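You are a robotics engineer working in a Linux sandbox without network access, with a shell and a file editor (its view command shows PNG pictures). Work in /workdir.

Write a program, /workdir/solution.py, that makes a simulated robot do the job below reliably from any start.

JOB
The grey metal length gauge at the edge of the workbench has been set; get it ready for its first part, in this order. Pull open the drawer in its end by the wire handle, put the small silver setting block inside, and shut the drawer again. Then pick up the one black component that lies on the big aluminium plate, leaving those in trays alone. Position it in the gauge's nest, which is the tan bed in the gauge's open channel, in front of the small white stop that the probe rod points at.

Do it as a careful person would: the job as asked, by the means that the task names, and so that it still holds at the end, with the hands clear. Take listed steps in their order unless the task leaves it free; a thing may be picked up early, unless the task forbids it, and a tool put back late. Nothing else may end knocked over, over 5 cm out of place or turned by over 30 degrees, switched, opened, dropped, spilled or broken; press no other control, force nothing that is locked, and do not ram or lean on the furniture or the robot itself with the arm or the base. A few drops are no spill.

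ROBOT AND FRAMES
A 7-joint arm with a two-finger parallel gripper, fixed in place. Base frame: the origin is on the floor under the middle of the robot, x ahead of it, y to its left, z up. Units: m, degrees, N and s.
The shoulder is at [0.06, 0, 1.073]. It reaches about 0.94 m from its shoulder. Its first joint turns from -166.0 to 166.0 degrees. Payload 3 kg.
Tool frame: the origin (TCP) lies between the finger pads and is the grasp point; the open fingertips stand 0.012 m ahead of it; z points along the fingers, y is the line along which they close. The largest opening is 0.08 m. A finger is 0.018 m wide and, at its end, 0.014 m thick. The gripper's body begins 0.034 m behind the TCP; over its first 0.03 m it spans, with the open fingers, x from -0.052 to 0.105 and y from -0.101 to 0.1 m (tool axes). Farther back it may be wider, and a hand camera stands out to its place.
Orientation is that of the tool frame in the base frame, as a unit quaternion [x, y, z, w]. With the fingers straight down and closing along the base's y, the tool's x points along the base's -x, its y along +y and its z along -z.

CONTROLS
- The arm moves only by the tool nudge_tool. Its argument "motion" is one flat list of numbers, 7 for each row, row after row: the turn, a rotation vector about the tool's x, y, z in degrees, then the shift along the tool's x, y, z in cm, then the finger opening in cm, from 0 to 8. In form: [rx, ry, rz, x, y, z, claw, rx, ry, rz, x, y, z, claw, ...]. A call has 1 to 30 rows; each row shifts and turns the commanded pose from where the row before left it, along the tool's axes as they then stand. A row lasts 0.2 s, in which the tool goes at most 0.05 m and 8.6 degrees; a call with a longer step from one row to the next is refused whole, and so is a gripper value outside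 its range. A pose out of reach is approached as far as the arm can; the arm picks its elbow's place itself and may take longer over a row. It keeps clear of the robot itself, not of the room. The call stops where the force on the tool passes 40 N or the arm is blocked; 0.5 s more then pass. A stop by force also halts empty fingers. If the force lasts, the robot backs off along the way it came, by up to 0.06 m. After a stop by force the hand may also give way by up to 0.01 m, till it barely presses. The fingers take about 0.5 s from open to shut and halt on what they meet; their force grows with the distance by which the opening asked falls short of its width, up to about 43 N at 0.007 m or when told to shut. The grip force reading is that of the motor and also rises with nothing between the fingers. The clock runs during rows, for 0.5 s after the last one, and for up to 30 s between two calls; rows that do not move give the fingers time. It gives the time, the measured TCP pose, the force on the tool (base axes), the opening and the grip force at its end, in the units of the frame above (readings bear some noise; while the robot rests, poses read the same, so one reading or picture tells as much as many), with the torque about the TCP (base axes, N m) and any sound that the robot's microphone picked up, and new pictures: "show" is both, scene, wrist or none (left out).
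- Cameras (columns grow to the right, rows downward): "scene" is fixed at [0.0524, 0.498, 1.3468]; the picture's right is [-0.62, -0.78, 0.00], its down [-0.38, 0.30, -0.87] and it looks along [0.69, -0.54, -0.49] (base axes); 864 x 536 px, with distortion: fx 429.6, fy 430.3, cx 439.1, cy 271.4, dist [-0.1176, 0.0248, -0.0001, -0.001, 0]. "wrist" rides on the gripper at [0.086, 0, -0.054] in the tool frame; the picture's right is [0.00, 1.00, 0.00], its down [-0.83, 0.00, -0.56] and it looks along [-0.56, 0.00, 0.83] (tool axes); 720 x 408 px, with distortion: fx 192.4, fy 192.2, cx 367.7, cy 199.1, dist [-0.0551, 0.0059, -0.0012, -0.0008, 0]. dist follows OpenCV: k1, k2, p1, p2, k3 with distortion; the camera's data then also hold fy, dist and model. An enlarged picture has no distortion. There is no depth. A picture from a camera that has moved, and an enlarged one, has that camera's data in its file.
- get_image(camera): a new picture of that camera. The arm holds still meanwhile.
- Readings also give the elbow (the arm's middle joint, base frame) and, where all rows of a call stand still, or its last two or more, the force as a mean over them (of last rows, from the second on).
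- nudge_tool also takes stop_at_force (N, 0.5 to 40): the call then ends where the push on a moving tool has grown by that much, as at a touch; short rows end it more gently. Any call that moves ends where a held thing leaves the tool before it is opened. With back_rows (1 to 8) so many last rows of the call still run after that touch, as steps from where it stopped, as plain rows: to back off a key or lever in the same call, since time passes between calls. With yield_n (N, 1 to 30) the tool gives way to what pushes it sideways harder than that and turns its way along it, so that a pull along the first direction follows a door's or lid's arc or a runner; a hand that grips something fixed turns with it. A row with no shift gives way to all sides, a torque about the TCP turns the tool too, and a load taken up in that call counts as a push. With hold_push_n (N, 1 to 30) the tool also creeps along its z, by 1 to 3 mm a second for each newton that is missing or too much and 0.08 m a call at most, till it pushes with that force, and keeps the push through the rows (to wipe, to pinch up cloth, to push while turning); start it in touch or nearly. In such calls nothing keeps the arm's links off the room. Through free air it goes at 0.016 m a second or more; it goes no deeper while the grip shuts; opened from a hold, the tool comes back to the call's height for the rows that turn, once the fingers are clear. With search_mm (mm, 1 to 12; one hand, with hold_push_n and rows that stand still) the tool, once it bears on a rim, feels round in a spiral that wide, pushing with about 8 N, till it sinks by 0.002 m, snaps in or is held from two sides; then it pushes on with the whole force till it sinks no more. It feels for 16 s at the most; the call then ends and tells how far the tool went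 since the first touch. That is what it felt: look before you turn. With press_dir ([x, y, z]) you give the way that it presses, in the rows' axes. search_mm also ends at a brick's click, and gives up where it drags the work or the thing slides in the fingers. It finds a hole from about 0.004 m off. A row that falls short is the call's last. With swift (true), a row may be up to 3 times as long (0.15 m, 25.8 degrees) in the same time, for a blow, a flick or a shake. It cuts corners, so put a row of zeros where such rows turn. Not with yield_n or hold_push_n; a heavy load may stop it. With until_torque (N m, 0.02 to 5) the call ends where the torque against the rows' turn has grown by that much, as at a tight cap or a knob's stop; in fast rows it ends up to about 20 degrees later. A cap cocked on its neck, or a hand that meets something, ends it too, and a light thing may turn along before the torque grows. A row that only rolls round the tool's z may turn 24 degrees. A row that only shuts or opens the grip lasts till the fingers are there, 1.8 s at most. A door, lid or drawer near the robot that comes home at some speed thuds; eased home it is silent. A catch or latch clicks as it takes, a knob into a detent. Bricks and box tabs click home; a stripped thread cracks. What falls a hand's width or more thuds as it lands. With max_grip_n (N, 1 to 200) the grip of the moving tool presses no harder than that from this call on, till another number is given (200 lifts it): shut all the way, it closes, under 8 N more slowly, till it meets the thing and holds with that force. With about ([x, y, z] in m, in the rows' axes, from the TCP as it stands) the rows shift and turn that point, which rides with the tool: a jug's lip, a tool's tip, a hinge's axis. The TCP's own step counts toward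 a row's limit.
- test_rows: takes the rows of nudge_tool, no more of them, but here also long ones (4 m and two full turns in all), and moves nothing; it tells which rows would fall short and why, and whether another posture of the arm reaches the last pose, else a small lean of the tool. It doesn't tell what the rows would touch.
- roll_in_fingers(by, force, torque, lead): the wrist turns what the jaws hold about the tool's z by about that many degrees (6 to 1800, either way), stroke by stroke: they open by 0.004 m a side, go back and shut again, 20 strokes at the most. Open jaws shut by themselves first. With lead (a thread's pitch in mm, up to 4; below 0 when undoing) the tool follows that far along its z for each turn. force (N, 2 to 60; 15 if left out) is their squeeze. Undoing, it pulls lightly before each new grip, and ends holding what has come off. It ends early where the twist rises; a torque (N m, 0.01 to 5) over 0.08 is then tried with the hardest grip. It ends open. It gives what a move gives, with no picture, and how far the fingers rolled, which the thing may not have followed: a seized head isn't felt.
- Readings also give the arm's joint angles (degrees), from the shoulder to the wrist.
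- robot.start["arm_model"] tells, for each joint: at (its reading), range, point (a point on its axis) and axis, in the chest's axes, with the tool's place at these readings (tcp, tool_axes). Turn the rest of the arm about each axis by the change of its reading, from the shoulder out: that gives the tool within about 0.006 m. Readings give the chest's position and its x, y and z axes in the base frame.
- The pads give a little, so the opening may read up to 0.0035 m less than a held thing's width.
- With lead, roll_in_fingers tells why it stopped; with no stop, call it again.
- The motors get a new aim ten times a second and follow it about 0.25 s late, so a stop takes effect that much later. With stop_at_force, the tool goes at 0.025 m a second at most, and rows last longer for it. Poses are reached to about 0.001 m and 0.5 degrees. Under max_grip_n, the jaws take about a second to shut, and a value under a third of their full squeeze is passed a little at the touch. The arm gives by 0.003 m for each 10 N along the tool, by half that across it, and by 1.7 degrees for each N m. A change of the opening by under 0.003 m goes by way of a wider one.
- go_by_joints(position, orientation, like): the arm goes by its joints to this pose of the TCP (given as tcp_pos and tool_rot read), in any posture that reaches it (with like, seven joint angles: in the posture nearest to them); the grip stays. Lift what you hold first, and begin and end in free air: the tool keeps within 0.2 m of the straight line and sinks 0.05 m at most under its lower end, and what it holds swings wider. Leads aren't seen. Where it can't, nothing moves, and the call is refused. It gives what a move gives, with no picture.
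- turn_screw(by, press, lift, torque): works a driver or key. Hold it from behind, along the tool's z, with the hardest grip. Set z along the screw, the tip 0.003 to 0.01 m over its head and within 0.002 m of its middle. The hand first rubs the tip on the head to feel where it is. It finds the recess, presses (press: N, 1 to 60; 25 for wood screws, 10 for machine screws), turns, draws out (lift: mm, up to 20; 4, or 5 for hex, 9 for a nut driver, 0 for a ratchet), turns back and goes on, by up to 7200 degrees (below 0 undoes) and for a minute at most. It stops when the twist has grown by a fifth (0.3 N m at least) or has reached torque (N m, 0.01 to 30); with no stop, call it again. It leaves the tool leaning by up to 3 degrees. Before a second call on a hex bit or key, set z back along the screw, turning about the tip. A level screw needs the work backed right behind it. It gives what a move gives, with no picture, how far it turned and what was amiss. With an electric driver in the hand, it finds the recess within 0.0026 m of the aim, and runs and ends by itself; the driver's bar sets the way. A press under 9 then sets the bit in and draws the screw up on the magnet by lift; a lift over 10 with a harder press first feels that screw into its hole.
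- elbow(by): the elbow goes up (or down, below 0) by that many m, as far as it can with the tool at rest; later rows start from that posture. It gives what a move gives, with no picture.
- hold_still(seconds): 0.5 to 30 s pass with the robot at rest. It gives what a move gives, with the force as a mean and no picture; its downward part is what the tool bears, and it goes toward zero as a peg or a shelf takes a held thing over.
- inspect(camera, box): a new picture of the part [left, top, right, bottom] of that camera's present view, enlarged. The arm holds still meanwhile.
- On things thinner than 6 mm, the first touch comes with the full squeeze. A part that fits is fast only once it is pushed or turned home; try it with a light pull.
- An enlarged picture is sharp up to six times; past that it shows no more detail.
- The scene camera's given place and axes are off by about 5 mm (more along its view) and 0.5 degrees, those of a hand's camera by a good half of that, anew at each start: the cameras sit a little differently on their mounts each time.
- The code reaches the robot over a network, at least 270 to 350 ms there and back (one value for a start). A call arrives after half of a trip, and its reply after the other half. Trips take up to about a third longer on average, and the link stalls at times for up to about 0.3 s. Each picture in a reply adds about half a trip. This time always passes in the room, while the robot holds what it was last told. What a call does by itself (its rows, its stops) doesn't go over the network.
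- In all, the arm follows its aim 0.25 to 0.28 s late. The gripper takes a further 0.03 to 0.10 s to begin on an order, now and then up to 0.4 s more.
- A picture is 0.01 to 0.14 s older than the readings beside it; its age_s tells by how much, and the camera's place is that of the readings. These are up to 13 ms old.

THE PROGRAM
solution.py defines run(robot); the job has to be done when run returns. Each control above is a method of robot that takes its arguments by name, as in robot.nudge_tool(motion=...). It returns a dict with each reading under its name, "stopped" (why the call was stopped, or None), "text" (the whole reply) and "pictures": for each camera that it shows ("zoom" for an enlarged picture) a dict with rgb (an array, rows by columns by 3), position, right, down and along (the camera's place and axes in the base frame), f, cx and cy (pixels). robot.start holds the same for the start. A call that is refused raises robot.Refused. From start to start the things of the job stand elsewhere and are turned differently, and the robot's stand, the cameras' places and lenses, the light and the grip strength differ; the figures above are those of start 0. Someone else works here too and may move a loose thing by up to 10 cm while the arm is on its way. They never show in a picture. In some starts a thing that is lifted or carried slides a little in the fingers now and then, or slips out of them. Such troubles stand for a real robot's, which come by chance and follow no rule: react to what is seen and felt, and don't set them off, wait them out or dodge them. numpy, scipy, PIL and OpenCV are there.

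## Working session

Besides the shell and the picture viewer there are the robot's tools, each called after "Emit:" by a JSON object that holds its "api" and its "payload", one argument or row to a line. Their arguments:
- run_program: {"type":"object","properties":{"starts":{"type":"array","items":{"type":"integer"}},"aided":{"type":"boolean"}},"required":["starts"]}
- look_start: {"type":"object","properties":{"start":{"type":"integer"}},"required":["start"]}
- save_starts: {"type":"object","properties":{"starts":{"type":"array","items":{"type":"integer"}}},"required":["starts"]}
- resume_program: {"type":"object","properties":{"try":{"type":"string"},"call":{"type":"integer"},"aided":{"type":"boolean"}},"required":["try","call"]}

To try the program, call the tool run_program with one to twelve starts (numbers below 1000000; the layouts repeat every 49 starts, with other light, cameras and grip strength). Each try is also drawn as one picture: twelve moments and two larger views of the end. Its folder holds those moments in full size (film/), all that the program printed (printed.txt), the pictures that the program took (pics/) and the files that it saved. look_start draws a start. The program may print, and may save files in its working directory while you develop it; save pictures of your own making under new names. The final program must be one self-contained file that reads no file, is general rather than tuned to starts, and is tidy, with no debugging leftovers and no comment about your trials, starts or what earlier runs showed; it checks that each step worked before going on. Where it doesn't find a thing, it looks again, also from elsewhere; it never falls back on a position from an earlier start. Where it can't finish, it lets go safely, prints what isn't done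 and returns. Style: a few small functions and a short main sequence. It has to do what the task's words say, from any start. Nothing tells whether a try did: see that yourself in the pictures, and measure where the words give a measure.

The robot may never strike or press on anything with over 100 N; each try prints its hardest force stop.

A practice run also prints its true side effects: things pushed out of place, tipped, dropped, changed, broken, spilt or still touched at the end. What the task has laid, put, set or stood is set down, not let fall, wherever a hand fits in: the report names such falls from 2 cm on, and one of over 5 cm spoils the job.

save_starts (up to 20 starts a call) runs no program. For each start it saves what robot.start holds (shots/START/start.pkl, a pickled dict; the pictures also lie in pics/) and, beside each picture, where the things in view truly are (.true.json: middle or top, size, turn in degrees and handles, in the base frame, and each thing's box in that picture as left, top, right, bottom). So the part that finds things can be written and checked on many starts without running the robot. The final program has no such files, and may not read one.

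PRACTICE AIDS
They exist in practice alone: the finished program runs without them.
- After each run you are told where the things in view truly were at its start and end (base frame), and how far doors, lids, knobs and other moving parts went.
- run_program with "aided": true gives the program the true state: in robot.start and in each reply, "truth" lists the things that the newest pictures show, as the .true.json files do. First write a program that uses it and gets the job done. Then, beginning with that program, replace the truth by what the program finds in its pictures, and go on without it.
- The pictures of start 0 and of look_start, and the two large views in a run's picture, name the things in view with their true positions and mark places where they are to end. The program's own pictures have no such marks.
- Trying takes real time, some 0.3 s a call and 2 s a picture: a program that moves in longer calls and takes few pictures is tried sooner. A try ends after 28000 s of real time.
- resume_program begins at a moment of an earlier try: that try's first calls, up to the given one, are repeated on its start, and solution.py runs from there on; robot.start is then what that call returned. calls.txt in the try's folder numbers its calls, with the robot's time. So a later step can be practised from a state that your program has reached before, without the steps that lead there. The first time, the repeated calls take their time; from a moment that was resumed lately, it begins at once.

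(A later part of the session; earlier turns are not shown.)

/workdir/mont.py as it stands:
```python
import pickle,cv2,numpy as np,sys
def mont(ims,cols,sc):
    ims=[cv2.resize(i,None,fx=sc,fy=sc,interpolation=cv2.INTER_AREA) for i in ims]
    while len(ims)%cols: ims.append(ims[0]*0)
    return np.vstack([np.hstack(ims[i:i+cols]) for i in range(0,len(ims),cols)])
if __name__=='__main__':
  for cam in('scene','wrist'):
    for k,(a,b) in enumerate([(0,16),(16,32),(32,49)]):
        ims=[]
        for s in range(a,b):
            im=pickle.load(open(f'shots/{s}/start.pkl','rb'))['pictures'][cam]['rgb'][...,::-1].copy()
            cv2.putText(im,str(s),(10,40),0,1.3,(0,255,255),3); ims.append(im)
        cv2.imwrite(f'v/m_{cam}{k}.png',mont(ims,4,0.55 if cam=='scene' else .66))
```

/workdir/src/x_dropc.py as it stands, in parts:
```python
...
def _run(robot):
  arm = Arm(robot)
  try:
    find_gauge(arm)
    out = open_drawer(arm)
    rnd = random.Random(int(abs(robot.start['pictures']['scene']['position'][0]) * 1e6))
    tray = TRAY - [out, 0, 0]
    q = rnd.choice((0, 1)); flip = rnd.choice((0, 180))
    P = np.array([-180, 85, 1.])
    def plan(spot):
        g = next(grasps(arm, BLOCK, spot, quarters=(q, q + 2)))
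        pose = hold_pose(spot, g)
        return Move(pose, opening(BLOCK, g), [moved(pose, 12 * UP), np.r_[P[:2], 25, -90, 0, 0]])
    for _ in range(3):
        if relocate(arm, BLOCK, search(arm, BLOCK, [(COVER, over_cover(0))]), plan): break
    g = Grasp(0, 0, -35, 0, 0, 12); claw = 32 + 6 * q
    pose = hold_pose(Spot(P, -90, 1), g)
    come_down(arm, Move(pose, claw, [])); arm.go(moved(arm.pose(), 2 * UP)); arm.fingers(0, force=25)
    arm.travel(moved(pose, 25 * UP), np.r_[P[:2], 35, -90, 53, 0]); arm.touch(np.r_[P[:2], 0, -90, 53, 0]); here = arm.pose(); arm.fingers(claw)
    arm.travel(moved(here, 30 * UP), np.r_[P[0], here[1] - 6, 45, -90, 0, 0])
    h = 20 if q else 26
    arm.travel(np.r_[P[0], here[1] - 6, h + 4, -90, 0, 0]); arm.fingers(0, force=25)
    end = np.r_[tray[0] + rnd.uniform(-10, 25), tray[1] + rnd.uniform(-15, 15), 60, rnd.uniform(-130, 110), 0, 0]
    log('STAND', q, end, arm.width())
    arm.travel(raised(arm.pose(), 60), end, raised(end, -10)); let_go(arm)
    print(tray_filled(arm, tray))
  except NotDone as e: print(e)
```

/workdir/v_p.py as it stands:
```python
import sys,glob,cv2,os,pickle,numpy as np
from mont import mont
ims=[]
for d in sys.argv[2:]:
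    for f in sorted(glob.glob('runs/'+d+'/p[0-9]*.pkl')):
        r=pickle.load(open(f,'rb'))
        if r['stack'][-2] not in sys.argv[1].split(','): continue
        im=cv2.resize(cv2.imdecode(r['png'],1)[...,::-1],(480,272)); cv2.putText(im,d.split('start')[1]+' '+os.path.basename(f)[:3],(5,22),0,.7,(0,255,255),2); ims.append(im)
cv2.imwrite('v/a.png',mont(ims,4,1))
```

Emit:
{"api": "run_program", "payload": {
  "starts": [3,4,6,8,9]
}}

```text
start 3: the program ran to its end; ended at 184 s after 87 calls; force stops 0; side effects: none; picture: runs/070_start3/film.png
truly, at the start (base frame, m): gauge drawer middle [0.454, -0.381, 0.79], slid to 0.0 (shut 0.0, open 0.15); setting block middle [0.409, -0.361, 0.837], turned 107.0 degrees; gauge drawer tray top [0.44, -0.381, 0.778], turned 0.0 degrees; finished component middle [0.712, -0.62, 0.868], turned -85.0 degrees; gauge nest top [0.65, -0.405, 0.832], turned 0.0 degrees; steel rod middle [0.571, -0.386, 0.836], turned 0.0 degrees; finished component middle [0.485, -0.496, 0.824], turned 0.0 degrees; finished component middle [0.485, -0.496, 0.807], turned 0.0 degrees; finished component middle [0.452, -0.538, 0.824], turned -1.0 degrees; finished component middle [0.485, -0.539, 0.824], turned 1.0 degrees; finished component middle [0.518, -0.496, 0.807], turned 1.0 degrees; finished component middle [0.518, -0.539, 0.824], turned -1.0 degrees; finished component middle [0.452, -0.581, 0.824], turned 1.0 degrees; thin air tube middle [0.652, -0.296, 0.821]; finished component middle [0.485, -0.582, 0.824], turned -2.0 degrees; finished component middle [0.551, -0.539, 0.824], turned 0.0 degrees
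truly, at the end (base frame, m): gauge drawer middle [0.324, -0.381, 0.79], slid to 0.1301 (shut 0.0, open 0.15); setting block middle [0.32, -0.353, 0.783], turned -132.0 degrees; gauge drawer tray top [0.31, -0.381, 0.778], turned 0.0 degrees; gauge nest top [0.65, -0.405, 0.832], turned 0.0 degrees; finished component middle [0.485, -0.496, 0.807], turned 0.0 degrees; finished component middle [0.452, -0.538, 0.824], turned -1.0 degrees; finished component middle [0.485, -0.539, 0.824], turned 1.0 degrees; finished component middle [0.518, -0.496, 0.807], turned 1.0 degrees; steel rod middle [0.571, -0.386, 0.836], turned 0.0 degrees; finished component middle [0.452, -0.581, 0.824], turned 1.0 degrees; finished component middle [0.485, -0.582, 0.824], turned -2.0 degrees; finished component middle [0.453, -0.624, 0.841], turned -1.0 degrees; blister tray middle [0.518, -0.602, 0.839], turned 0.0 degrees; blister tray middle [0.518, -0.603, 0.822], turned 0.0 degrees; blister tray middle [0.518, -0.603, 0.805], turned 0.0 degrees; blister tray middle [0.517, -0.603, 0.788], turned 0.0 degrees
truly, parts that move: gauge drawer slides from 0 (shut) to 150 (open) mm: 0 at the start, 0 to 130.2 on the way, 130.1 at the end; reset button slides from 0 (shut) to 4 (open) mm: -0 at the start, -0 to -0 on the way, -0 at the end; gauge button slides from 0 (shut) to 4 (open) mm: -0 at the start, -0 to -0 on the way, -0 at the end; nip button slides from 0 (shut) to 4 (open) mm: -0 at the start, -0 to -0 on the way, -0 at the end; bench power switch turns from 0 (shut) to 90 (open) degrees: 90 at the start, 90 to 90 on the way, 90 at the end
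True

start 4: the program crashed; ended at 48 s after 22 calls; force stops 0; side effects: none; picture: runs/070_start4/film.png
truly, at the start (base frame, m): gauge drawer middle [0.263, -0.52, 0.79], slid to 0.0 (shut 0.0, open 0.15); setting block middle [0.332, -0.578, 0.837], turned -123.0 degrees; gauge drawer tray top [0.254, -0.51, 0.778], turned -45.0 degrees; finished component middle [0.231, -0.807, 0.868], turned 113.0 degrees; gauge nest top [0.386, -0.675, 0.832], turned -45.0 degrees; steel rod middle [0.344, -0.606, 0.836], turned -45.0 degrees; thin air tube middle [0.464, -0.599, 0.821]
truly, at the end (base frame, m): gauge drawer middle [0.171, -0.427, 0.79], slid to 0.1307 (shut 0.0, open 0.15); setting block middle [0.332, -0.578, 0.837], turned -123.0 degrees; gauge drawer tray top [0.162, -0.417, 0.778], turned -45.0 degrees; finished component middle [0.231, -0.807, 0.868], turned 113.0 degrees; gauge nest top [0.386, -0.675, 0.832], turned -45.0 degrees; steel rod middle [0.344, -0.606, 0.836], turned -45.0 degrees; finished component middle [0.205, -0.623, 0.824], turned -45.0 degrees; finished component middle [0.205, -0.622, 0.807], turned -45.0 degrees; finished component middle [0.228, -0.646, 0.807], turned -44.0 degrees; finished component middle [0.174, -0.653, 0.824], turned -44.0 degrees; finished component middle [0.151, -0.63, 0.824], turned -46.0 degrees; finished component middle [0.198, -0.676, 0.824], turned -46.0 degrees; finished component middle [0.221, -0.7, 0.824], turned -45.0 degrees; thin air tube middle [0.464, -0.599, 0.821]; finished component middle [0.144, -0.683, 0.824], turned -47.0 degrees; finished component middle [0.121, -0.66, 0.824], turned -44.0 degrees
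truly, parts that move: gauge drawer slides from 0 (shut) to 150 (open) mm: 0 at the start, 0 to 130.7 on the way, 130.7 at the end; reset button slides from 0 (shut) to 4 (open) mm: -0 at the start, -0 to -0 on the way, -0 at the end; gauge button slides from 0 (shut) to 4 (open) mm: -0 at the start, -0 to -0 on the way, -0 at the end; nip button slides from 0 (shut) to 4 (open) mm: -0 at the start, -0 to -0 on the way, -0 at the end; bench power switch turns from 0 (shut) to 90 (open) degrees: 90 at the start, 90 to 90 on the way, 90 at the end
Traceback (most recent call last):
  File "solution.py", line 822, in run
    globals()["_run"](Spy(robot))
    ~~~~~~~~~~~~~~~~~^^^^^^^^^^^^
  File "solution.py", line 871, in _run
    if relocate(arm, BLOCK, search(arm, BLOCK, [(COVER, over_cover(0))]), plan): break
       ~~~~~~~~^^^^^^^^^^^^^^^^^^^^^^^^^^^^^^^^^^^^^^^^^^^^^^^^^^^^^^^^^^^^^^^^
  File "solution.py", line 690, in relocate
    move = plan(spot)
  File "solution.py", line 867, in plan
    g = next(grasps(arm, BLOCK, spot, quarters=(q, q + 2)))
StopIteration

start 6: the program ran to its end; ended at 118 s after 59 calls; force stops 0; side effects: setting block tipped; setting block was let fall 2 cm into its place; picture: runs/070_start6/film.png
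truly, at the start (base frame, m): gauge drawer middle [0.231, 0.504, 0.79], slid to 0.0 (shut 0.0, open 0.15); setting block middle [0.25, 0.452, 0.837], turned -96.0 degrees; gauge drawer tray top [0.231, 0.49, 0.778], turned 90.0 degrees; finished component middle [0.464, 0.735, 0.868], turned -14.0 degrees; gauge nest top [0.255, 0.7, 0.832], turned 90.0 degrees; steel rod middle [0.235, 0.621, 0.836], turned 90.0 degrees; finished component middle [0.345, 0.535, 0.824], turned 90.0 degrees; finished component middle [0.388, 0.502, 0.824], turned 89.0 degrees; finished component middle [0.345, 0.535, 0.807], turned 90.0 degrees; finished component middle [0.388, 0.535, 0.824], turned 91.0 degrees; finished component middle [0.345, 0.568, 0.807], turned 91.0 degrees; finished component middle [0.388, 0.568, 0.824], turned 89.0 degrees; finished component middle [0.431, 0.502, 0.824], turned 91.0 degrees; finished component middle [0.389, 0.601, 0.824], turned 90.0 degrees; thin air tube middle [0.145, 0.702, 0.821]; finished component middle [0.431, 0.535, 0.824], turned 88.0 degrees
truly, at the end (base frame, m): gauge drawer middle [0.231, 0.375, 0.79], slid to 0.1284 (shut 0.0, open 0.15); setting block middle [0.158, 0.521, 0.837], turned -90.0 degrees; gauge drawer tray top [0.231, 0.362, 0.778], turned 90.0 degrees; finished component middle [0.464, 0.735, 0.868], turned -14.0 degrees; gauge nest top [0.255, 0.7, 0.832], turned 90.0 degrees; finished component middle [0.345, 0.535, 0.824], turned 90.0 degrees; finished component middle [0.345, 0.535, 0.807], turned 90.0 degrees; finished component middle [0.388, 0.502, 0.824], turned 89.0 degrees; finished component middle [0.388, 0.535, 0.824], turned 91.0 degrees; finished component middle [0.345, 0.568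, 0.807], turned 91.0 degrees; steel rod middle [0.235, 0.621, 0.836], turned 90.0 degrees; finished component middle [0.431, 0.502, 0.824], turned 91.0 degrees; finished component middle [0.431, 0.535, 0.824], turned 88.0 degrees; finished component middle [0.474, 0.503, 0.841], turned 89.0 degrees; blister tray middle [0.452, 0.569, 0.839], turned 90.0 degrees; blister tray middle [0.453, 0.568, 0.822], turned 90.0 degrees
truly, parts that move: gauge drawer slides from 0 (shut) to 150 (open) mm: 0 at the start, 0 to 130.3 on the way, 128.4 at the end; reset button slides from 0 (shut) to 4 (open) mm: -0 at the start, -0 to -0 on the way, -0 at the end; gauge button slides from 0 (shut) to 4 (open) mm: -0 at the start, -0 to -0 on the way, -0 at the end; nip button slides from 0 (shut) to 4 (open) mm: -0 at the start, -0 to -0 on the way, -0 at the end; bench power switch turns from 0 (shut) to 90 (open) degrees: 90 at the start, 90 to 90 on the way, 90 at the end
False

start 8: the program ran to its end; ended at 111 s after 59 calls; force stops 0; side effects: setting block was let fall 3 cm into its place; picture: runs/070_start8/film.png
truly, at the start (base frame, m): gauge drawer middle [0.263, -0.52, 0.79], slid to 0.0 (shut 0.0, open 0.15); setting block middle [0.347, -0.521, 0.837], turned 27.0 degrees; gauge drawer tray top [0.254, -0.51, 0.778], turned -45.0 degrees; finished component middle [0.278, -0.769, 0.868], turned 88.0 degrees; gauge nest top [0.386, -0.675, 0.832], turned -45.0 degrees; steel rod middle [0.344, -0.606, 0.836], turned -45.0 degrees; thin air tube middle [0.464, -0.599, 0.821]; finished component middle [0.205, -0.623, 0.824], turned -45.0 degrees
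truly, at the end (base frame, m): gauge drawer middle [0.174, -0.43, 0.79], slid to 0.1266 (shut 0.0, open 0.15); setting block middle [0.301, -0.509, 0.837], turned -134.0 degrees; gauge drawer tray top [0.165, -0.42, 0.778], turned -45.0 degrees; finished component middle [0.278, -0.769, 0.868], turned 88.0 degrees; gauge nest top [0.386, -0.675, 0.832], turned -45.0 degrees; finished component middle [0.205, -0.623, 0.824], turned -45.0 degrees; finished component middle [0.205, -0.622, 0.807], turned -45.0 degrees; finished component middle [0.151, -0.63, 0.824], turned -46.0 degrees; finished component middle [0.174, -0.653, 0.824], turned -44.0 degrees; finished component middle [0.228, -0.646, 0.807], turned -44.0 degrees; steel rod middle [0.344, -0.606, 0.836], turned -45.0 degrees; finished component middle [0.121, -0.66, 0.824], turned -44.0 degrees; finished component middle [0.144, -0.683, 0.824], turned -47.0 degrees; finished component middle [0.091, -0.691, 0.841], turned -46.0 degrees; blister tray middle [0.153, -0.722, 0.839], turned -45.0 degrees; blister tray middle [0.152, -0.722, 0.822], turned -45.0 degrees
truly, parts that move: gauge drawer slides from 0 (shut) to 150 (open) mm: 0 at the start, 0 to 129.6 on the way, 126.6 at the end; reset button slides from 0 (shut) to 4 (open) mm: -0 at the start, -0 to -0 on the way, -0 at the end; gauge button slides from 0 (shut) to 4 (open) mm: -0 at the start, -0 to -0 on the way, -0 at the end; nip button slides from 0 (shut) to 4 (open) mm: -0 at the start, -0 to -0 on the way, -0 at the end; bench power switch turns from 0 (shut) to 90 (open) degrees: 90 at the start, 90 to 90 on the way, 90 at the end; gauge probe slides from 0 (shut) to 36 (open) mm: -0 at the start, -0 to -0 on the way, -0 at the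 end
False

start 9: the program ran to its end; ended at 110 s after 58 calls; force stops 0; side effects: none; picture: runs/070_start9/film.png
truly, at the start (base frame, m): gauge drawer middle [0.263, -0.52, 0.79], slid to 0.0 (shut 0.0, open 0.15); setting block middle [0.295, -0.592, 0.837], turned 37.0 degrees; finished component middle [0.309, -0.756, 0.868], turned -30.0 degrees; gauge nest top [0.386, -0.675, 0.832], turned -45.0 degrees; steel rod middle [0.344, -0.606, 0.836], turned -45.0 degrees; finished component middle [0.205, -0.623, 0.824], turned -45.0 degrees; finished component middle [0.151, -0.63, 0.824], turned -46.0 degrees; finished component middle [0.205, -0.622, 0.807], turned -45.0 degrees
truly, at the end (base frame, m): gauge drawer middle [0.172, -0.429, 0.79], slid to 0.1288 (shut 0.0, open 0.15); setting block middle [0.302, -0.496, 0.837], turned -49.0 degrees; gauge drawer tray top [0.163, -0.419, 0.778], turned -45.0 degrees; finished component middle [0.309, -0.756, 0.868], turned -30.0 degrees; gauge nest top [0.386, -0.675, 0.832], turned -45.0 degrees; finished component middle [0.205, -0.623, 0.824], turned -45.0 degrees; finished component middle [0.205, -0.622, 0.807], turned -45.0 degrees; finished component middle [0.151, -0.63, 0.824], turned -46.0 degrees; finished component middle [0.174, -0.653, 0.824], turned -44.0 degrees; finished component middle [0.228, -0.646, 0.807], turned -44.0 degrees; steel rod middle [0.344, -0.606, 0.836], turned -45.0 degrees; finished component middle [0.121, -0.66, 0.824], turned -44.0 degrees; finished component middle [0.198, -0.676, 0.824], turned -46.0 degrees; finished component middle [0.144, -0.683, 0.824], turned -47.0 degrees; finished component middle [0.221, -0.7, 0.824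], turned -45.0 degrees; finished component middle [0.091, -0.691, 0.841], turned -46.0 degrees
truly, parts that move: gauge drawer slides from 0 (shut) to 150 (open) mm: 0 at the start, 0 to 130.8 on the way, 128.8 at the end; reset button slides from 0 (shut) to 4 (open) mm: -0 at the start, -0 to -0 on the way, -0 at the end; gauge button slides from 0 (shut) to 4 (open) mm: -0 at the start, -0 to -0 on the way, -0 at the end; nip button slides from 0 (shut) to 4 (open) mm: -0 at the start, -0 to -0 on the way, -0 at the end; bench power switch turns from 0 (shut) to 90 (open) degrees: 90 at the start, 90 to 90 on the way, 90 at the end
False
```

```bash
cd /workdir && cp final_d.py solution.py; grep -E "coarse|TRAY|LETTER|STAND" runs/070_start3/log.txt | tail -22 | cut -c1-150; for s in 6 8 9; do echo $s; grep -v miss runs/070_start$s/log.txt | grep -B12 STAND | cut -c1-175; done; python3 v_p.py tray_filled,topple 070_start3
```

```text
  coarse 0.92 [-241.   44.    1.]
  coarse 0.89 [-241.25   44.      1.  ]
STAND 0 [-346.62576093   33.37990192   60.           47.22337       0.            0.        ] 19.400000000000002
  coarse 0.35 [-334.4999121   44.         -54.       ]
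  TRAY 0.48
  coarse 0.76 [-343.4999121   38.         -54.       ]
  coarse 0.60 [-349.4999121   38.         -54.       ]
  coarse 0.46 [-343.4999121   37.         -54.       ]
  coarse 0.43 [-381.4999121    9.         -54.       ]
  coarse 0.62 [-346.4999121   34.         -54.       ]
  coarse 0.48 [-340.4999121   43.         -54.       ]
  coarse 0.60 [-343.4999121   37.         -54.       ]
  coarse 0.51 [-348.4999121   44.         -54.       ]
  LETTER 228 0.000
  LETTER 228 0.000
  LETTER 228 0.103
  LETTER 228 0.000
  LETTER 48 0.006
  LETTER 48 0.000
  LETTER 48 0.000
  LETTER 48 0.000
  coarse 0.86 [-330.4999121   52.         -54.       ]
6
  [39] nudge t79 [-180.7   86.    16.1] [-90.  -35.3   0.2] F [ 0.7 -0.5 -0.1] w38.0/0 [ 68  25   2 120  40  56  40] stopped in row 15: the force on the tool changed by as muc
  [40] nudge t80 [-180.6   85.9   18.5] [-90.  -35.3   0.2] F [0.3 0.6 1.1] w38.0/0 [ 68  25   2 120  40  56  40]  
  [41] nudge t82 [-180.6   85.9   18.2] [-90.  -35.3   0.2] F [0.  0.  0.3] w25.1/23 [ 68  25   2 120  40  56  40]  
  [42] nudge t84 [-180.    86.1   41.4] [-89.8 -34.6  -0.1] F [ 0.5 -1.3  0. ] w25.1/23 [ 68  22   2 121  38  58  43]  
  [43] nudge t87 [-179.7   85.5   35.5] [-89.8  48.9   0.2] F [-0.4 -0.2  0.4] w25.1/23 [149  39 -60 131 -28  34 119]  
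  [44] nudge t94 [-179.8   85.3   35.4] [-89.8  48.8   0. ] F [ 0.  -0.2 -0.9] w25.1/23 [148  39 -60 131 -28  34 119]  
  [45] nudge t96 [-179.8   85.3   35.4] [-89.8  48.8   0. ] F [ 0.   0.1 -0.9] w25.1/23 [149  39 -60 131 -28  34 119]  
  [46] nudge t98 [-179.8   85.3   35.4] [-89.8  48.8   0. ] F [-0.5 -0.8 -1.6] w38.0/0 [148  39 -60 131 -28  34 119]  
  [47] nudge t98 [-179.5   85.8   65.9] [-89.8  48.7   0.2] F [-0.2 -0.7  0.5] w38.0/0 [152  35 -63 131 -30  37 117]  
  [48] nudge t101 [-180.3   79.    44.8] [-90.2   0.2  -0.2] F [0.1 0.  0.9] w38.0/0 [109  18 -30 130  15  35  67]  
  [49] nudge t102 [-180.6   78.7   23.7] [-90.2   0.2   0. ] F [-0.5  0.5 -0.6] w38.0/0 [107  21 -29 130  18  33  65]  
  [50] nudge t104 [-181.    79.2   23.7] [-90.2  -0.1  -0. ] F [ 0.2 -0.2 -0.4] w0.0/25 [107  20 -28 130  18  33  65]  
STAND 1 [-322.01591371   30.37425441   60.          -69.80147899    0.            0.        ] 0.0
8
  [39] nudge t82 [-179.3   85.    16.1] [-90.1 -35.3  -0.1] F [0.2 0.1 0.7] w32.0/0 [  69  -37 -138  116    9   52   58] stopped in row 15: the force on the tool changed by as
  [40] nudge t83 [-179.7   86.    18.4] [-90.1 -35.3  -0.1] F [-0.2  0.1  0.9] w32.0/0 [  69  -37 -137  116    9   52   58]  
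  [41] nudge t85 [-179.6   86.    18.2] [-90.1 -35.3  -0.1] F [ 1.   1.  -0.1] w19.5/22 [  69  -37 -137  116    9   52   58]  
  [42] nudge t86 [-180.3   85.9   40.9] [-89.9 -34.8   0.2] F [-0.3  0.1 -0.4] w19.5/21 [  68  -34 -136  116   10   54   58]  
  [43] nudge t88 [-180.1   84.1   38.9] [-89.3  26.8  -0.6] F [-0.6 -0.3 -1.4] w19.5/22 [ 106  -20 -164  127  -52   41  119]  
  [44] nudge t90 [-178.9   83.6   39.3] [-88.9  27.6  -1.3] F [-0.9  0.  -1. ] w19.5/22 [ 107  -20 -164  126  -53   42  119]  
  [45] nudge t91 [-179.    83.3   39.3] [-88.1  28.   -2.1] F [-0.2  0.1 -0.6] w19.5/22 [ 107  -20 -164  126  -53   43  119]  
  [46] nudge t93 [-179.    83.3   39.3] [-88.1  28.   -2. ] F [0.4 0.3 0.5] w32.5/0 [ 107  -20 -164  126  -53   43  119]  
  [47] nudge t94 [-178.1   83.5   68.8] [-88.1  28.   -2. ] F [0.  0.2 0.3] w32.5/0 [ 101  -17 -157  126  -51   46  116]  
  [48] nudge t96 [-179.9   77.1   45.3] [-89.7   0.4  -0.2] F [-0.4  0.5 -0.7] w32.5/0 [  77  -24 -140  125  -25   39   90]  
  [49] nudge t97 [-179.6   77.9   30.2] [-90.2  -0.3  -0. ] F [ 0.  -0.1  0. ] w32.5/0 [  77  -26 -141  125  -27   38   91]  
  [50] nudge t98 [-179.8   77.5   30.3] [-90.2  -0.3  -0. ] F [-0.5  0.2  0. ] w0.0/16 [  77  -26 -141  125  -27   38   91]  
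STAND 0 [-349.24416662   39.98623241   60.          -21.57712596    0.            0.        ] 0.0
9
  [38] nudge t73 [-180.4   85.6   27.4] [-90.5 -34.6  -0.4] F [-0.3 -0.6  0.4] w38.2/0 [-53  29 -19 113  44  66  36]  
  [39] nudge t77 [-179.7   85.    16.2] [-90.1 -34.8   0.2] F [ 0.5  0.2 -0.1] w38.2/0 [-53  30 -18 113  46  65  34] stopped in row 14: the force on the tool changed by as muc
  [40] nudge t78 [-179.7   85.4   18.7] [-89.8 -35.1   0.1] F [0.2 0.3 0.9] w38.2/0 [-54  30 -18 113  45  65  34]  
  [41] nudge t80 [-179.9   85.7   18.5] [-89.8 -35.1   0.1] F [ 0.3 -0.2 -0.3] w25.2/24 [-53  30 -18 113  45  65  34]  
  [42] nudge t81 [-180.    85.2   41. ] [-89.8 -35.1   0.1] F [-0.8  0.1 -0.5] w25.2/24 [-53  27 -19 113  44  67  36]  
  [43] nudge t84 [-179.9   85.2   35. ] [-90.2  53.1  -0. ] F [ 0.1 -1.3  0. ] w26.4/0 [ 15  53 -66 130 -13  28 107]  
  [44] nudge t85 [-179.7   85.3   34.1] [-89.9  53.1  -0.1] F [-0.6  0.7  0.4] w0.1/0 [ 15  53 -66 130 -14  28 107] stopped in row 2: the held thing left the tool; the command
  [45] nudge t87 [-180.1   84.9   34.7] [-90.1  53.1   0. ] F [ 0.1  0.1 -0.1] w38.0/0 [ 15  53 -66 130 -14  28 107]  
  [46] nudge t88 [-179.2   84.9   63.5] [-89.9  52.9  -0.1] F [ 0.2  0.4 -0.6] w38.0/0 [ 19  52 -70 131 -10  29 102]  
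  [47] nudge t90 [-179.6   79.5   45.1] [-89.9   0.1  -0. ] F [-0.1 -0.5 -0.1] w38.0/0 [-26  22 -36 126  21  38  58]  
  [48] nudge t91 [-180.5   79.6   23.4] [-89.9   0.2  -0.1] F [-0.4  0.2  0.6] w38.0/0 [-27  25 -35 126  24  36  56]  
  [49] nudge t94 [-180.6   79.7   23.6] [-89.9   0.2  -0.1] F [ 0.9 -1.4 -0.2] w0.2/14 [-27  25 -35 126  24  36  56]  
STAND 1 [-348.43285735   20.74857422   60.           74.2730133     0.            0.        ] 0.2
```

View /workdir/v/a.png

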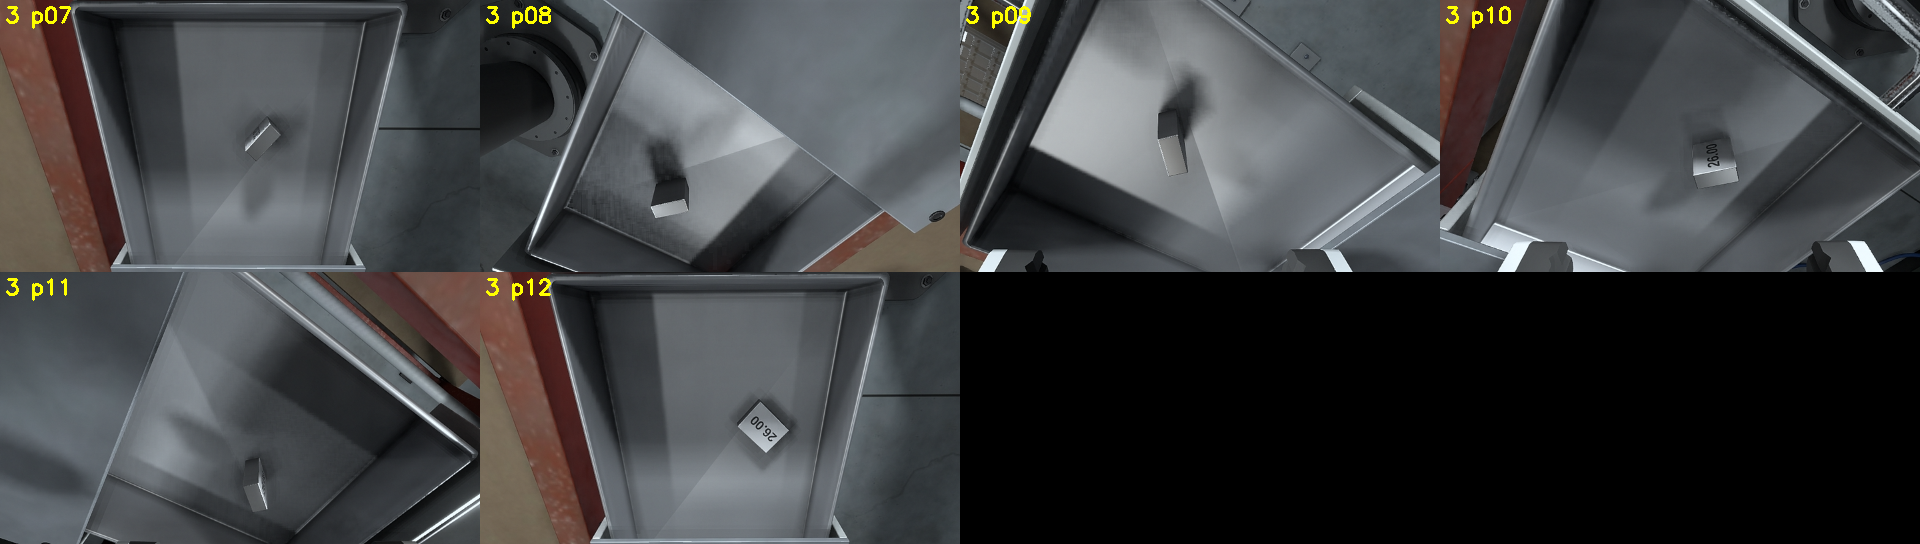

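```bash
cd /workdir && sed -i 's/q = rnd.choice((0, 1));/q = 1;/; s/except NotDone as e: print(e)/except (NotDone, StopIteration) as e: print(repr(e))/' src/x_dropc.py && ./mk.sh src/dbg.py src/x_dropc.py
```

```text
(no output)
```

Emit:
{"api": "run_program", "payload": {
  "starts": [3,52,101]
}}

```text
start 3: the program ran to its end; ended at 147 s after 76 calls; force stops 0; side effects: setting block tipped; picture: runs/071_start3/film.png
truly, at the start (base frame, m): gauge drawer middle [0.454, -0.381, 0.79], slid to 0.0 (shut 0.0, open 0.15); setting block middle [0.409, -0.361, 0.837], turned 107.0 degrees; gauge drawer tray top [0.44, -0.381, 0.778], turned 0.0 degrees; finished component middle [0.712, -0.62, 0.868], turned -85.0 degrees; gauge nest top [0.65, -0.405, 0.832], turned 0.0 degrees; steel rod middle [0.571, -0.386, 0.836], turned 0.0 degrees; finished component middle [0.485, -0.496, 0.824], turned 0.0 degrees; finished component middle [0.485, -0.496, 0.807], turned 0.0 degrees; finished component middle [0.452, -0.538, 0.824], turned -1.0 degrees; finished component middle [0.485, -0.539, 0.824], turned 1.0 degrees; finished component middle [0.518, -0.496, 0.807], turned 1.0 degrees; finished component middle [0.518, -0.539, 0.824], turned -1.0 degrees; finished component middle [0.452, -0.581, 0.824], turned 1.0 degrees; thin air tube middle [0.652, -0.296, 0.821]; finished component middle [0.485, -0.582, 0.824], turned -2.0 degrees; finished component middle [0.551, -0.539, 0.824], turned 0.0 degrees
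truly, at the end (base frame, m): gauge drawer middle [0.325, -0.381, 0.79], slid to 0.1292 (shut 0.0, open 0.15); setting block middle [0.325, -0.366, 0.789], turned 162.0 degrees; gauge drawer tray top [0.311, -0.381, 0.778], turned 0.0 degrees; gauge nest top [0.65, -0.405, 0.832], turned 0.0 degrees; steel rod middle [0.571, -0.386, 0.836], turned 0.0 degrees; blister tray middle [0.518, -0.602, 0.839], turned 0.0 degrees; blister tray middle [0.518, -0.603, 0.822], turned 0.0 degrees; blister tray middle [0.518, -0.603, 0.805], turned 0.0 degrees; blister tray middle [0.517, -0.603, 0.788], turned 0.0 degrees; thin air tube middle [0.652, -0.296, 0.821]; gauge probe middle [0.731, -0.405, 0.836], slid to -0.0 (shut 0.0, open 0.036)
truly, parts that move: gauge drawer slides from 0 (shut) to 150 (open) mm: 0 at the start, 0 to 129.2 on the way, 129.2 at the end; reset button slides from 0 (shut) to 4 (open) mm: -0 at the start, -0 to -0 on the way, -0 at the end; gauge button slides from 0 (shut) to 4 (open) mm: -0 at the start, -0 to -0 on the way, -0 at the end; nip button slides from 0 (shut) to 4 (open) mm: -0 at the start, -0 to -0 on the way, -0 at the end; bench power switch turns from 0 (shut) to 90 (open) degrees: 90 at the start, 90 to 90 on the way, 90 at the end; gauge probe slides from 0 (shut) to 36 (open) mm: -0 at the start, -0 to -0 on the way, -0 at the end
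The setting block is in the drawer, but was not seen to lie label up.
True

start 52: the program ran to its end; ended at 105 s after 50 calls; force stops 0; side effects: setting block tipped; setting block was let fall 3 cm into its place; picture: runs/071_start52/film.png
truly, at the start (base frame, m): gauge drawer middle [0.454, -0.381, 0.79], slid to 0.0 (shut 0.0, open 0.15); setting block middle [0.409, -0.361, 0.837], turned 107.0 degrees; finished component middle [0.712, -0.62, 0.868], turned -85.0 degrees; gauge nest top [0.65, -0.405, 0.832], turned 0.0 degrees
truly, at the end (base frame, m): gauge drawer middle [0.325, -0.381, 0.79], slid to 0.1292 (shut 0.0, open 0.15); setting block middle [0.469, -0.33, 0.843], turned -1.0 degrees; gauge drawer tray top [0.311, -0.381, 0.778], turned 0.0 degrees; finished component middle [0.712, -0.62, 0.868], turned -85.0 degrees; gauge nest top [0.65, -0.405, 0.832], turned 0.0 degrees; steel rod middle [0.571, -0.386, 0.836], turned 0.0 degrees; finished component middle [0.485, -0.496, 0.824], turned 0.0 degrees; finished component middle [0.485, -0.496, 0.807], turned 0.0 degrees; finished component middle [0.518, -0.496, 0.807], turned 1.0 degrees; thin air tube middle [0.652, -0.296, 0.821]; finished component middle [0.485, -0.539, 0.824], turned 1.0 degrees; finished component middle [0.452, -0.538, 0.824], turned -1.0 degrees; finished component middle [0.518, -0.539, 0.824], turned -1.0 degrees; finished component middle [0.551, -0.539, 0.824], turned 0.0 degrees; finished component middle [0.584, -0.538, 0.807], turned -1.0 degrees; finished component middle [0.485, -0.582, 0.824], turned -2.0 degrees
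truly, parts that move: gauge drawer slides from 0 (shut) to 150 (open) mm: 0 at the start, 0 to 129.3 on the way, 129.2 at the end; reset button slides from 0 (shut) to 4 (open) mm: -0 at the start, -0 to -0 on the way, -0 at the end; gauge button slides from 0 (shut) to 4 (open) mm: -0 at the start, -0 to -0 on the way, -0 at the end; nip button slides from 0 (shut) to 4 (open) mm: -0 at the start, -0 to -0 on the way, -0 at the end; bench power switch turns from 0 (shut) to 90 (open) degrees: 90 at the start, 90 to 90 on the way, 90 at the end
NotDone('the arm did not get through (stopped in row 2: the held thing left the tool; the commanded pose is now the measured one)')

start 101: the program ran to its end; ended at 242 s after 112 calls; force stops 0; side effects: setting block tipped; picture: runs/071_start101/film.png
truly, at the start (base frame, m): gauge drawer middle [0.454, -0.381, 0.79], slid to 0.0 (shut 0.0, open 0.15); setting block middle [0.409, -0.361, 0.837], turned 107.0 degrees; finished component middle [0.712, -0.62, 0.868], turned -85.0 degrees; gauge nest top [0.65, -0.405, 0.832], turned 0.0 degrees; steel rod middle [0.571, -0.386, 0.836], turned 0.0 degrees; finished component middle [0.485, -0.496, 0.824], turned 0.0 degrees; finished component middle [0.452, -0.538, 0.824], turned -1.0 degrees; finished component middle [0.485, -0.496, 0.807], turned 0.0 degrees; finished component middle [0.485, -0.539, 0.824], turned 1.0 degrees; finished component middle [0.518, -0.496, 0.807], turned 1.0 degrees; finished component middle [0.518, -0.539, 0.824], turned -1.0 degrees; finished component middle [0.452, -0.581, 0.824], turned 1.0 degrees; finished component middle [0.485, -0.582, 0.824], turned -2.0 degrees; finished component middle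 [0.551, -0.539, 0.824], turned 0.0 degrees; finished component middle [0.453, -0.624, 0.841], turned -1.0 degrees; thin air tube middle [0.652, -0.296, 0.821]
truly, at the end (base frame, m): gauge drawer middle [0.324, -0.381, 0.79], slid to 0.1302 (shut 0.0, open 0.15); setting block middle [0.358, -0.421, 0.789], turned 48.0 degrees; gauge drawer tray top [0.31, -0.381, 0.778], turned 0.0 degrees; gauge nest top [0.65, -0.405, 0.832], turned 0.0 degrees; finished component middle [0.485, -0.496, 0.824], turned 0.0 degrees; finished component middle [0.485, -0.496, 0.807], turned 0.0 degrees; finished component middle [0.452, -0.538, 0.824], turned -1.0 degrees; finished component middle [0.485, -0.539, 0.824], turned 1.0 degrees; finished component middle [0.518, -0.496, 0.807], turned 1.0 degrees; steel rod middle [0.571, -0.386, 0.836], turned 0.0 degrees; finished component middle [0.452, -0.581, 0.824], turned 1.0 degrees; finished component middle [0.518, -0.539, 0.824], turned -1.0 degrees; finished component middle [0.485, -0.582, 0.824], turned -2.0 degrees; finished component middle [0.551, -0.539, 0.824], turned 0.0 degrees; finished component middle [0.453, -0.624, 0.841], turned -1.0 degrees; reset button middle [0.216, -0.617, 0.837], slid to -0.0 (shut 0.0, open 0.004)
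truly, parts that move: gauge drawer slides from 0 (shut) to 150 (open) mm: 0 at the start, 0 to 130.7 on the way, 130.2 at the end; reset button slides from 0 (shut) to 4 (open) mm: -0 at the start, -0 to -0 on the way, -0 at the end; gauge button slides from 0 (shut) to 4 (open) mm: -0 at the start, -0 to -0 on the way, -0 at the end; nip button slides from 0 (shut) to 4 (open) mm: -0 at the start, -0 to -0 on the way, -0 at the end; bench power switch turns from 0 (shut) to 90 (open) degrees: 90 at the start, 90 to 90 on the way, 90 at the end
True
```

```bash
cd /workdir && cp final_d.py solution.py; for s in 3 101; do echo == $s; grep -v miss runs/071_start$s/log.txt | sed -n '/STAND/,$p' | grep -E "coarse|TRAY|LETTER.* 0.0[0-9][1-9]|LETTER.* 0.[0-9][1-9]|STAND|w0\.|locate" | cut -c1-130; done; python3 v_p.py tray_filled,topple 071_start3 071_start101
```

```text
== 3
STAND 1 [-326.50633923   36.94267486   60.           73.13557227    0.            0.        ] 25.2
  coarse 0.30 [-381.19985787  -28.          -54.        ]
  locate setting block [-381. -262.  -28.   78.  -54.] None
  TRAY 0.58
  coarse 0.48 [-326.19985787   42.          -54.        ]
  coarse 0.55 [-326.19985787   39.          -54.        ]
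  coarse 0.40 [-316.19985787   51.          -54.        ]
  coarse 0.49 [-381.19985787    8.          -54.        ]
  coarse 0.53 [-333.19985787   32.          -54.        ]
  coarse 0.51 [-327.19985787   35.          -54.        ]
  coarse 0.47 [-322.19985787   33.          -54.        ]
  coarse 0.52 [-326.19985787   38.          -54.        ]
== 101
STAND 1 [-321.84853675   10.25107168   60.          -44.73013056    0.            0.        ] 25.2
  coarse 0.38 [-312.49979903    3.          -54.        ]
  locate setting block [-382. -262.  -28.   78.  -54.] None
  TRAY 0.46
  coarse 0.72 [-316.49979903    5.          -54.        ]
  coarse 0.85 [-316.49979903    4.          -54.        ]
  coarse 0.60 [-328.49979903    7.          -54.        ]
  coarse 0.68 [-320.49979903    9.          -54.        ]
  coarse 0.53 [-327.49979903    4.          -54.        ]
  coarse 0.47 [-320.49979903    7.          -54.        ]
  coarse 0.42 [-374.49979903   38.          -54.        ]
  coarse 0.43 [-379.49979903   40.          -54.        ]
  LETTER 138 0.091
  LETTER 138 0.038
  LETTER -42 0.005
  [78] nudge t155 [-332.    17.8  165.2] [-42.4   0.1   0.3] F [0.5 0.9 0. ] w0.0/25 [  52   24 -110  139   29   54  -36]  
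  [79] nudge t157 [-331.    18.1   20.2] [-41.7  -0.2   0.2] F [-0.5 -0.2 -0.3] w0.0/25 [  8  22 -59 142  37  32 -41]  
  [80] nudge t164 [-332.7   17.2   -9.3] [-41.7  -0.1   0.1] F [ 0.3 -0.4  0.2] w0.0/25 [  1  26 -52 141  44  30 -46]  
  [81] nudge t168 [-333.1   17.7  -27.2] [-42.2  -0.1   0.1] F [-0.2 -1.3  0. ] w0.0/25 [ -2  29 -47 140  48  28 -48]  
  [82] nudge t173 [-314.8    3.3  -26.6] [-42.2  -0.1   0.2] F [-0.5 -0.3  0. ] w0.0/25 [ -4  31 -46 136  47  31 -46]  
  [83] nudge t175 [-315.9    3.9  165.6] [-42.2  -0.    0.1] F [ 0.  -0.2 -0.4] w0.0/24 [  50   18 -107  135   22   52  -29]  
  coarse 0.44 [-311.49979903    0.          -54.        ]
  locate setting block [-382. -262.  -28.   78.  -54.] None
  TRAY 0.34
  coarse 0.75 [-305.49979903   -4.          -54.        ]
  coarse 0.91 [-304.49979903   -6.          -54.        ]
  coarse 0.54 [-314.49979903    3.          -54.        ]
  coarse 0.69 [-309.49979903   -1.          -54.        ]
  coarse 0.57 [-320.49979903   -8.          -54.        ]
  coarse 0.59 [-314.49979903   -6.          -54.        ]
  coarse 0.52 [-306.49979903  -10.          -54.        ]
  coarse 0.48 [-305.49979903   -6.          -54.        ]
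  LETTER 138 0.094
  LETTER 138 0.050
  LETTER -42 0.004
  [104] nudge t218 [-320.2    7.1  163.9] [-42.2  -0.1  -0. ] F [ 1.1  0.1 -0.4] w0.0/24 [  50   19 -107  136   23   52  -31]  
  [105] nudge t220 [-321.     7.2   20.8] [-41.8  -0.1  -0. ] F [ 0.9 -0.7 -0.4] w0.0/24 [  3  22 -55 139  36  33 -39]  
  [106] nudge t227 [-320.1    7.9   -9.7] [-42.   -0.1  -0. ] F [-0.7 -0.4 -0.3] w0.0/24 [ -2  27 -48 138  42  30 -43]  
  [107] nudge t231 [-320.1    7.7  -26.6] [-42.   -0.1  -0. ] F [0.3 0.7 0.5] w0.0/24 [ -4  30 -46 137  46  29 -46]  
  [108] nudge t237 [-303.    -7.5  -27.5] [-42.   -0.1  -0. ] F [ 0.1  0.5 -0.8] w0.0/24 [ -6  32 -45 133  46  31 -45]  
  [109] nudge t239 [-302.8   -8.3  165.2] [-41.8   0.1   0.1] F [ 0.9  0.5 -0.7] w0.0/24 [  45   12 -101  132   15   51  -24]  
  coarse 0.56 [-290.49979903  -16.          -54.        ]
  locate setting block [-382. -262.  -28.   78.  -54.] (array([-290.7,  -16.5,  -54. ]), 53, 0.46)
```

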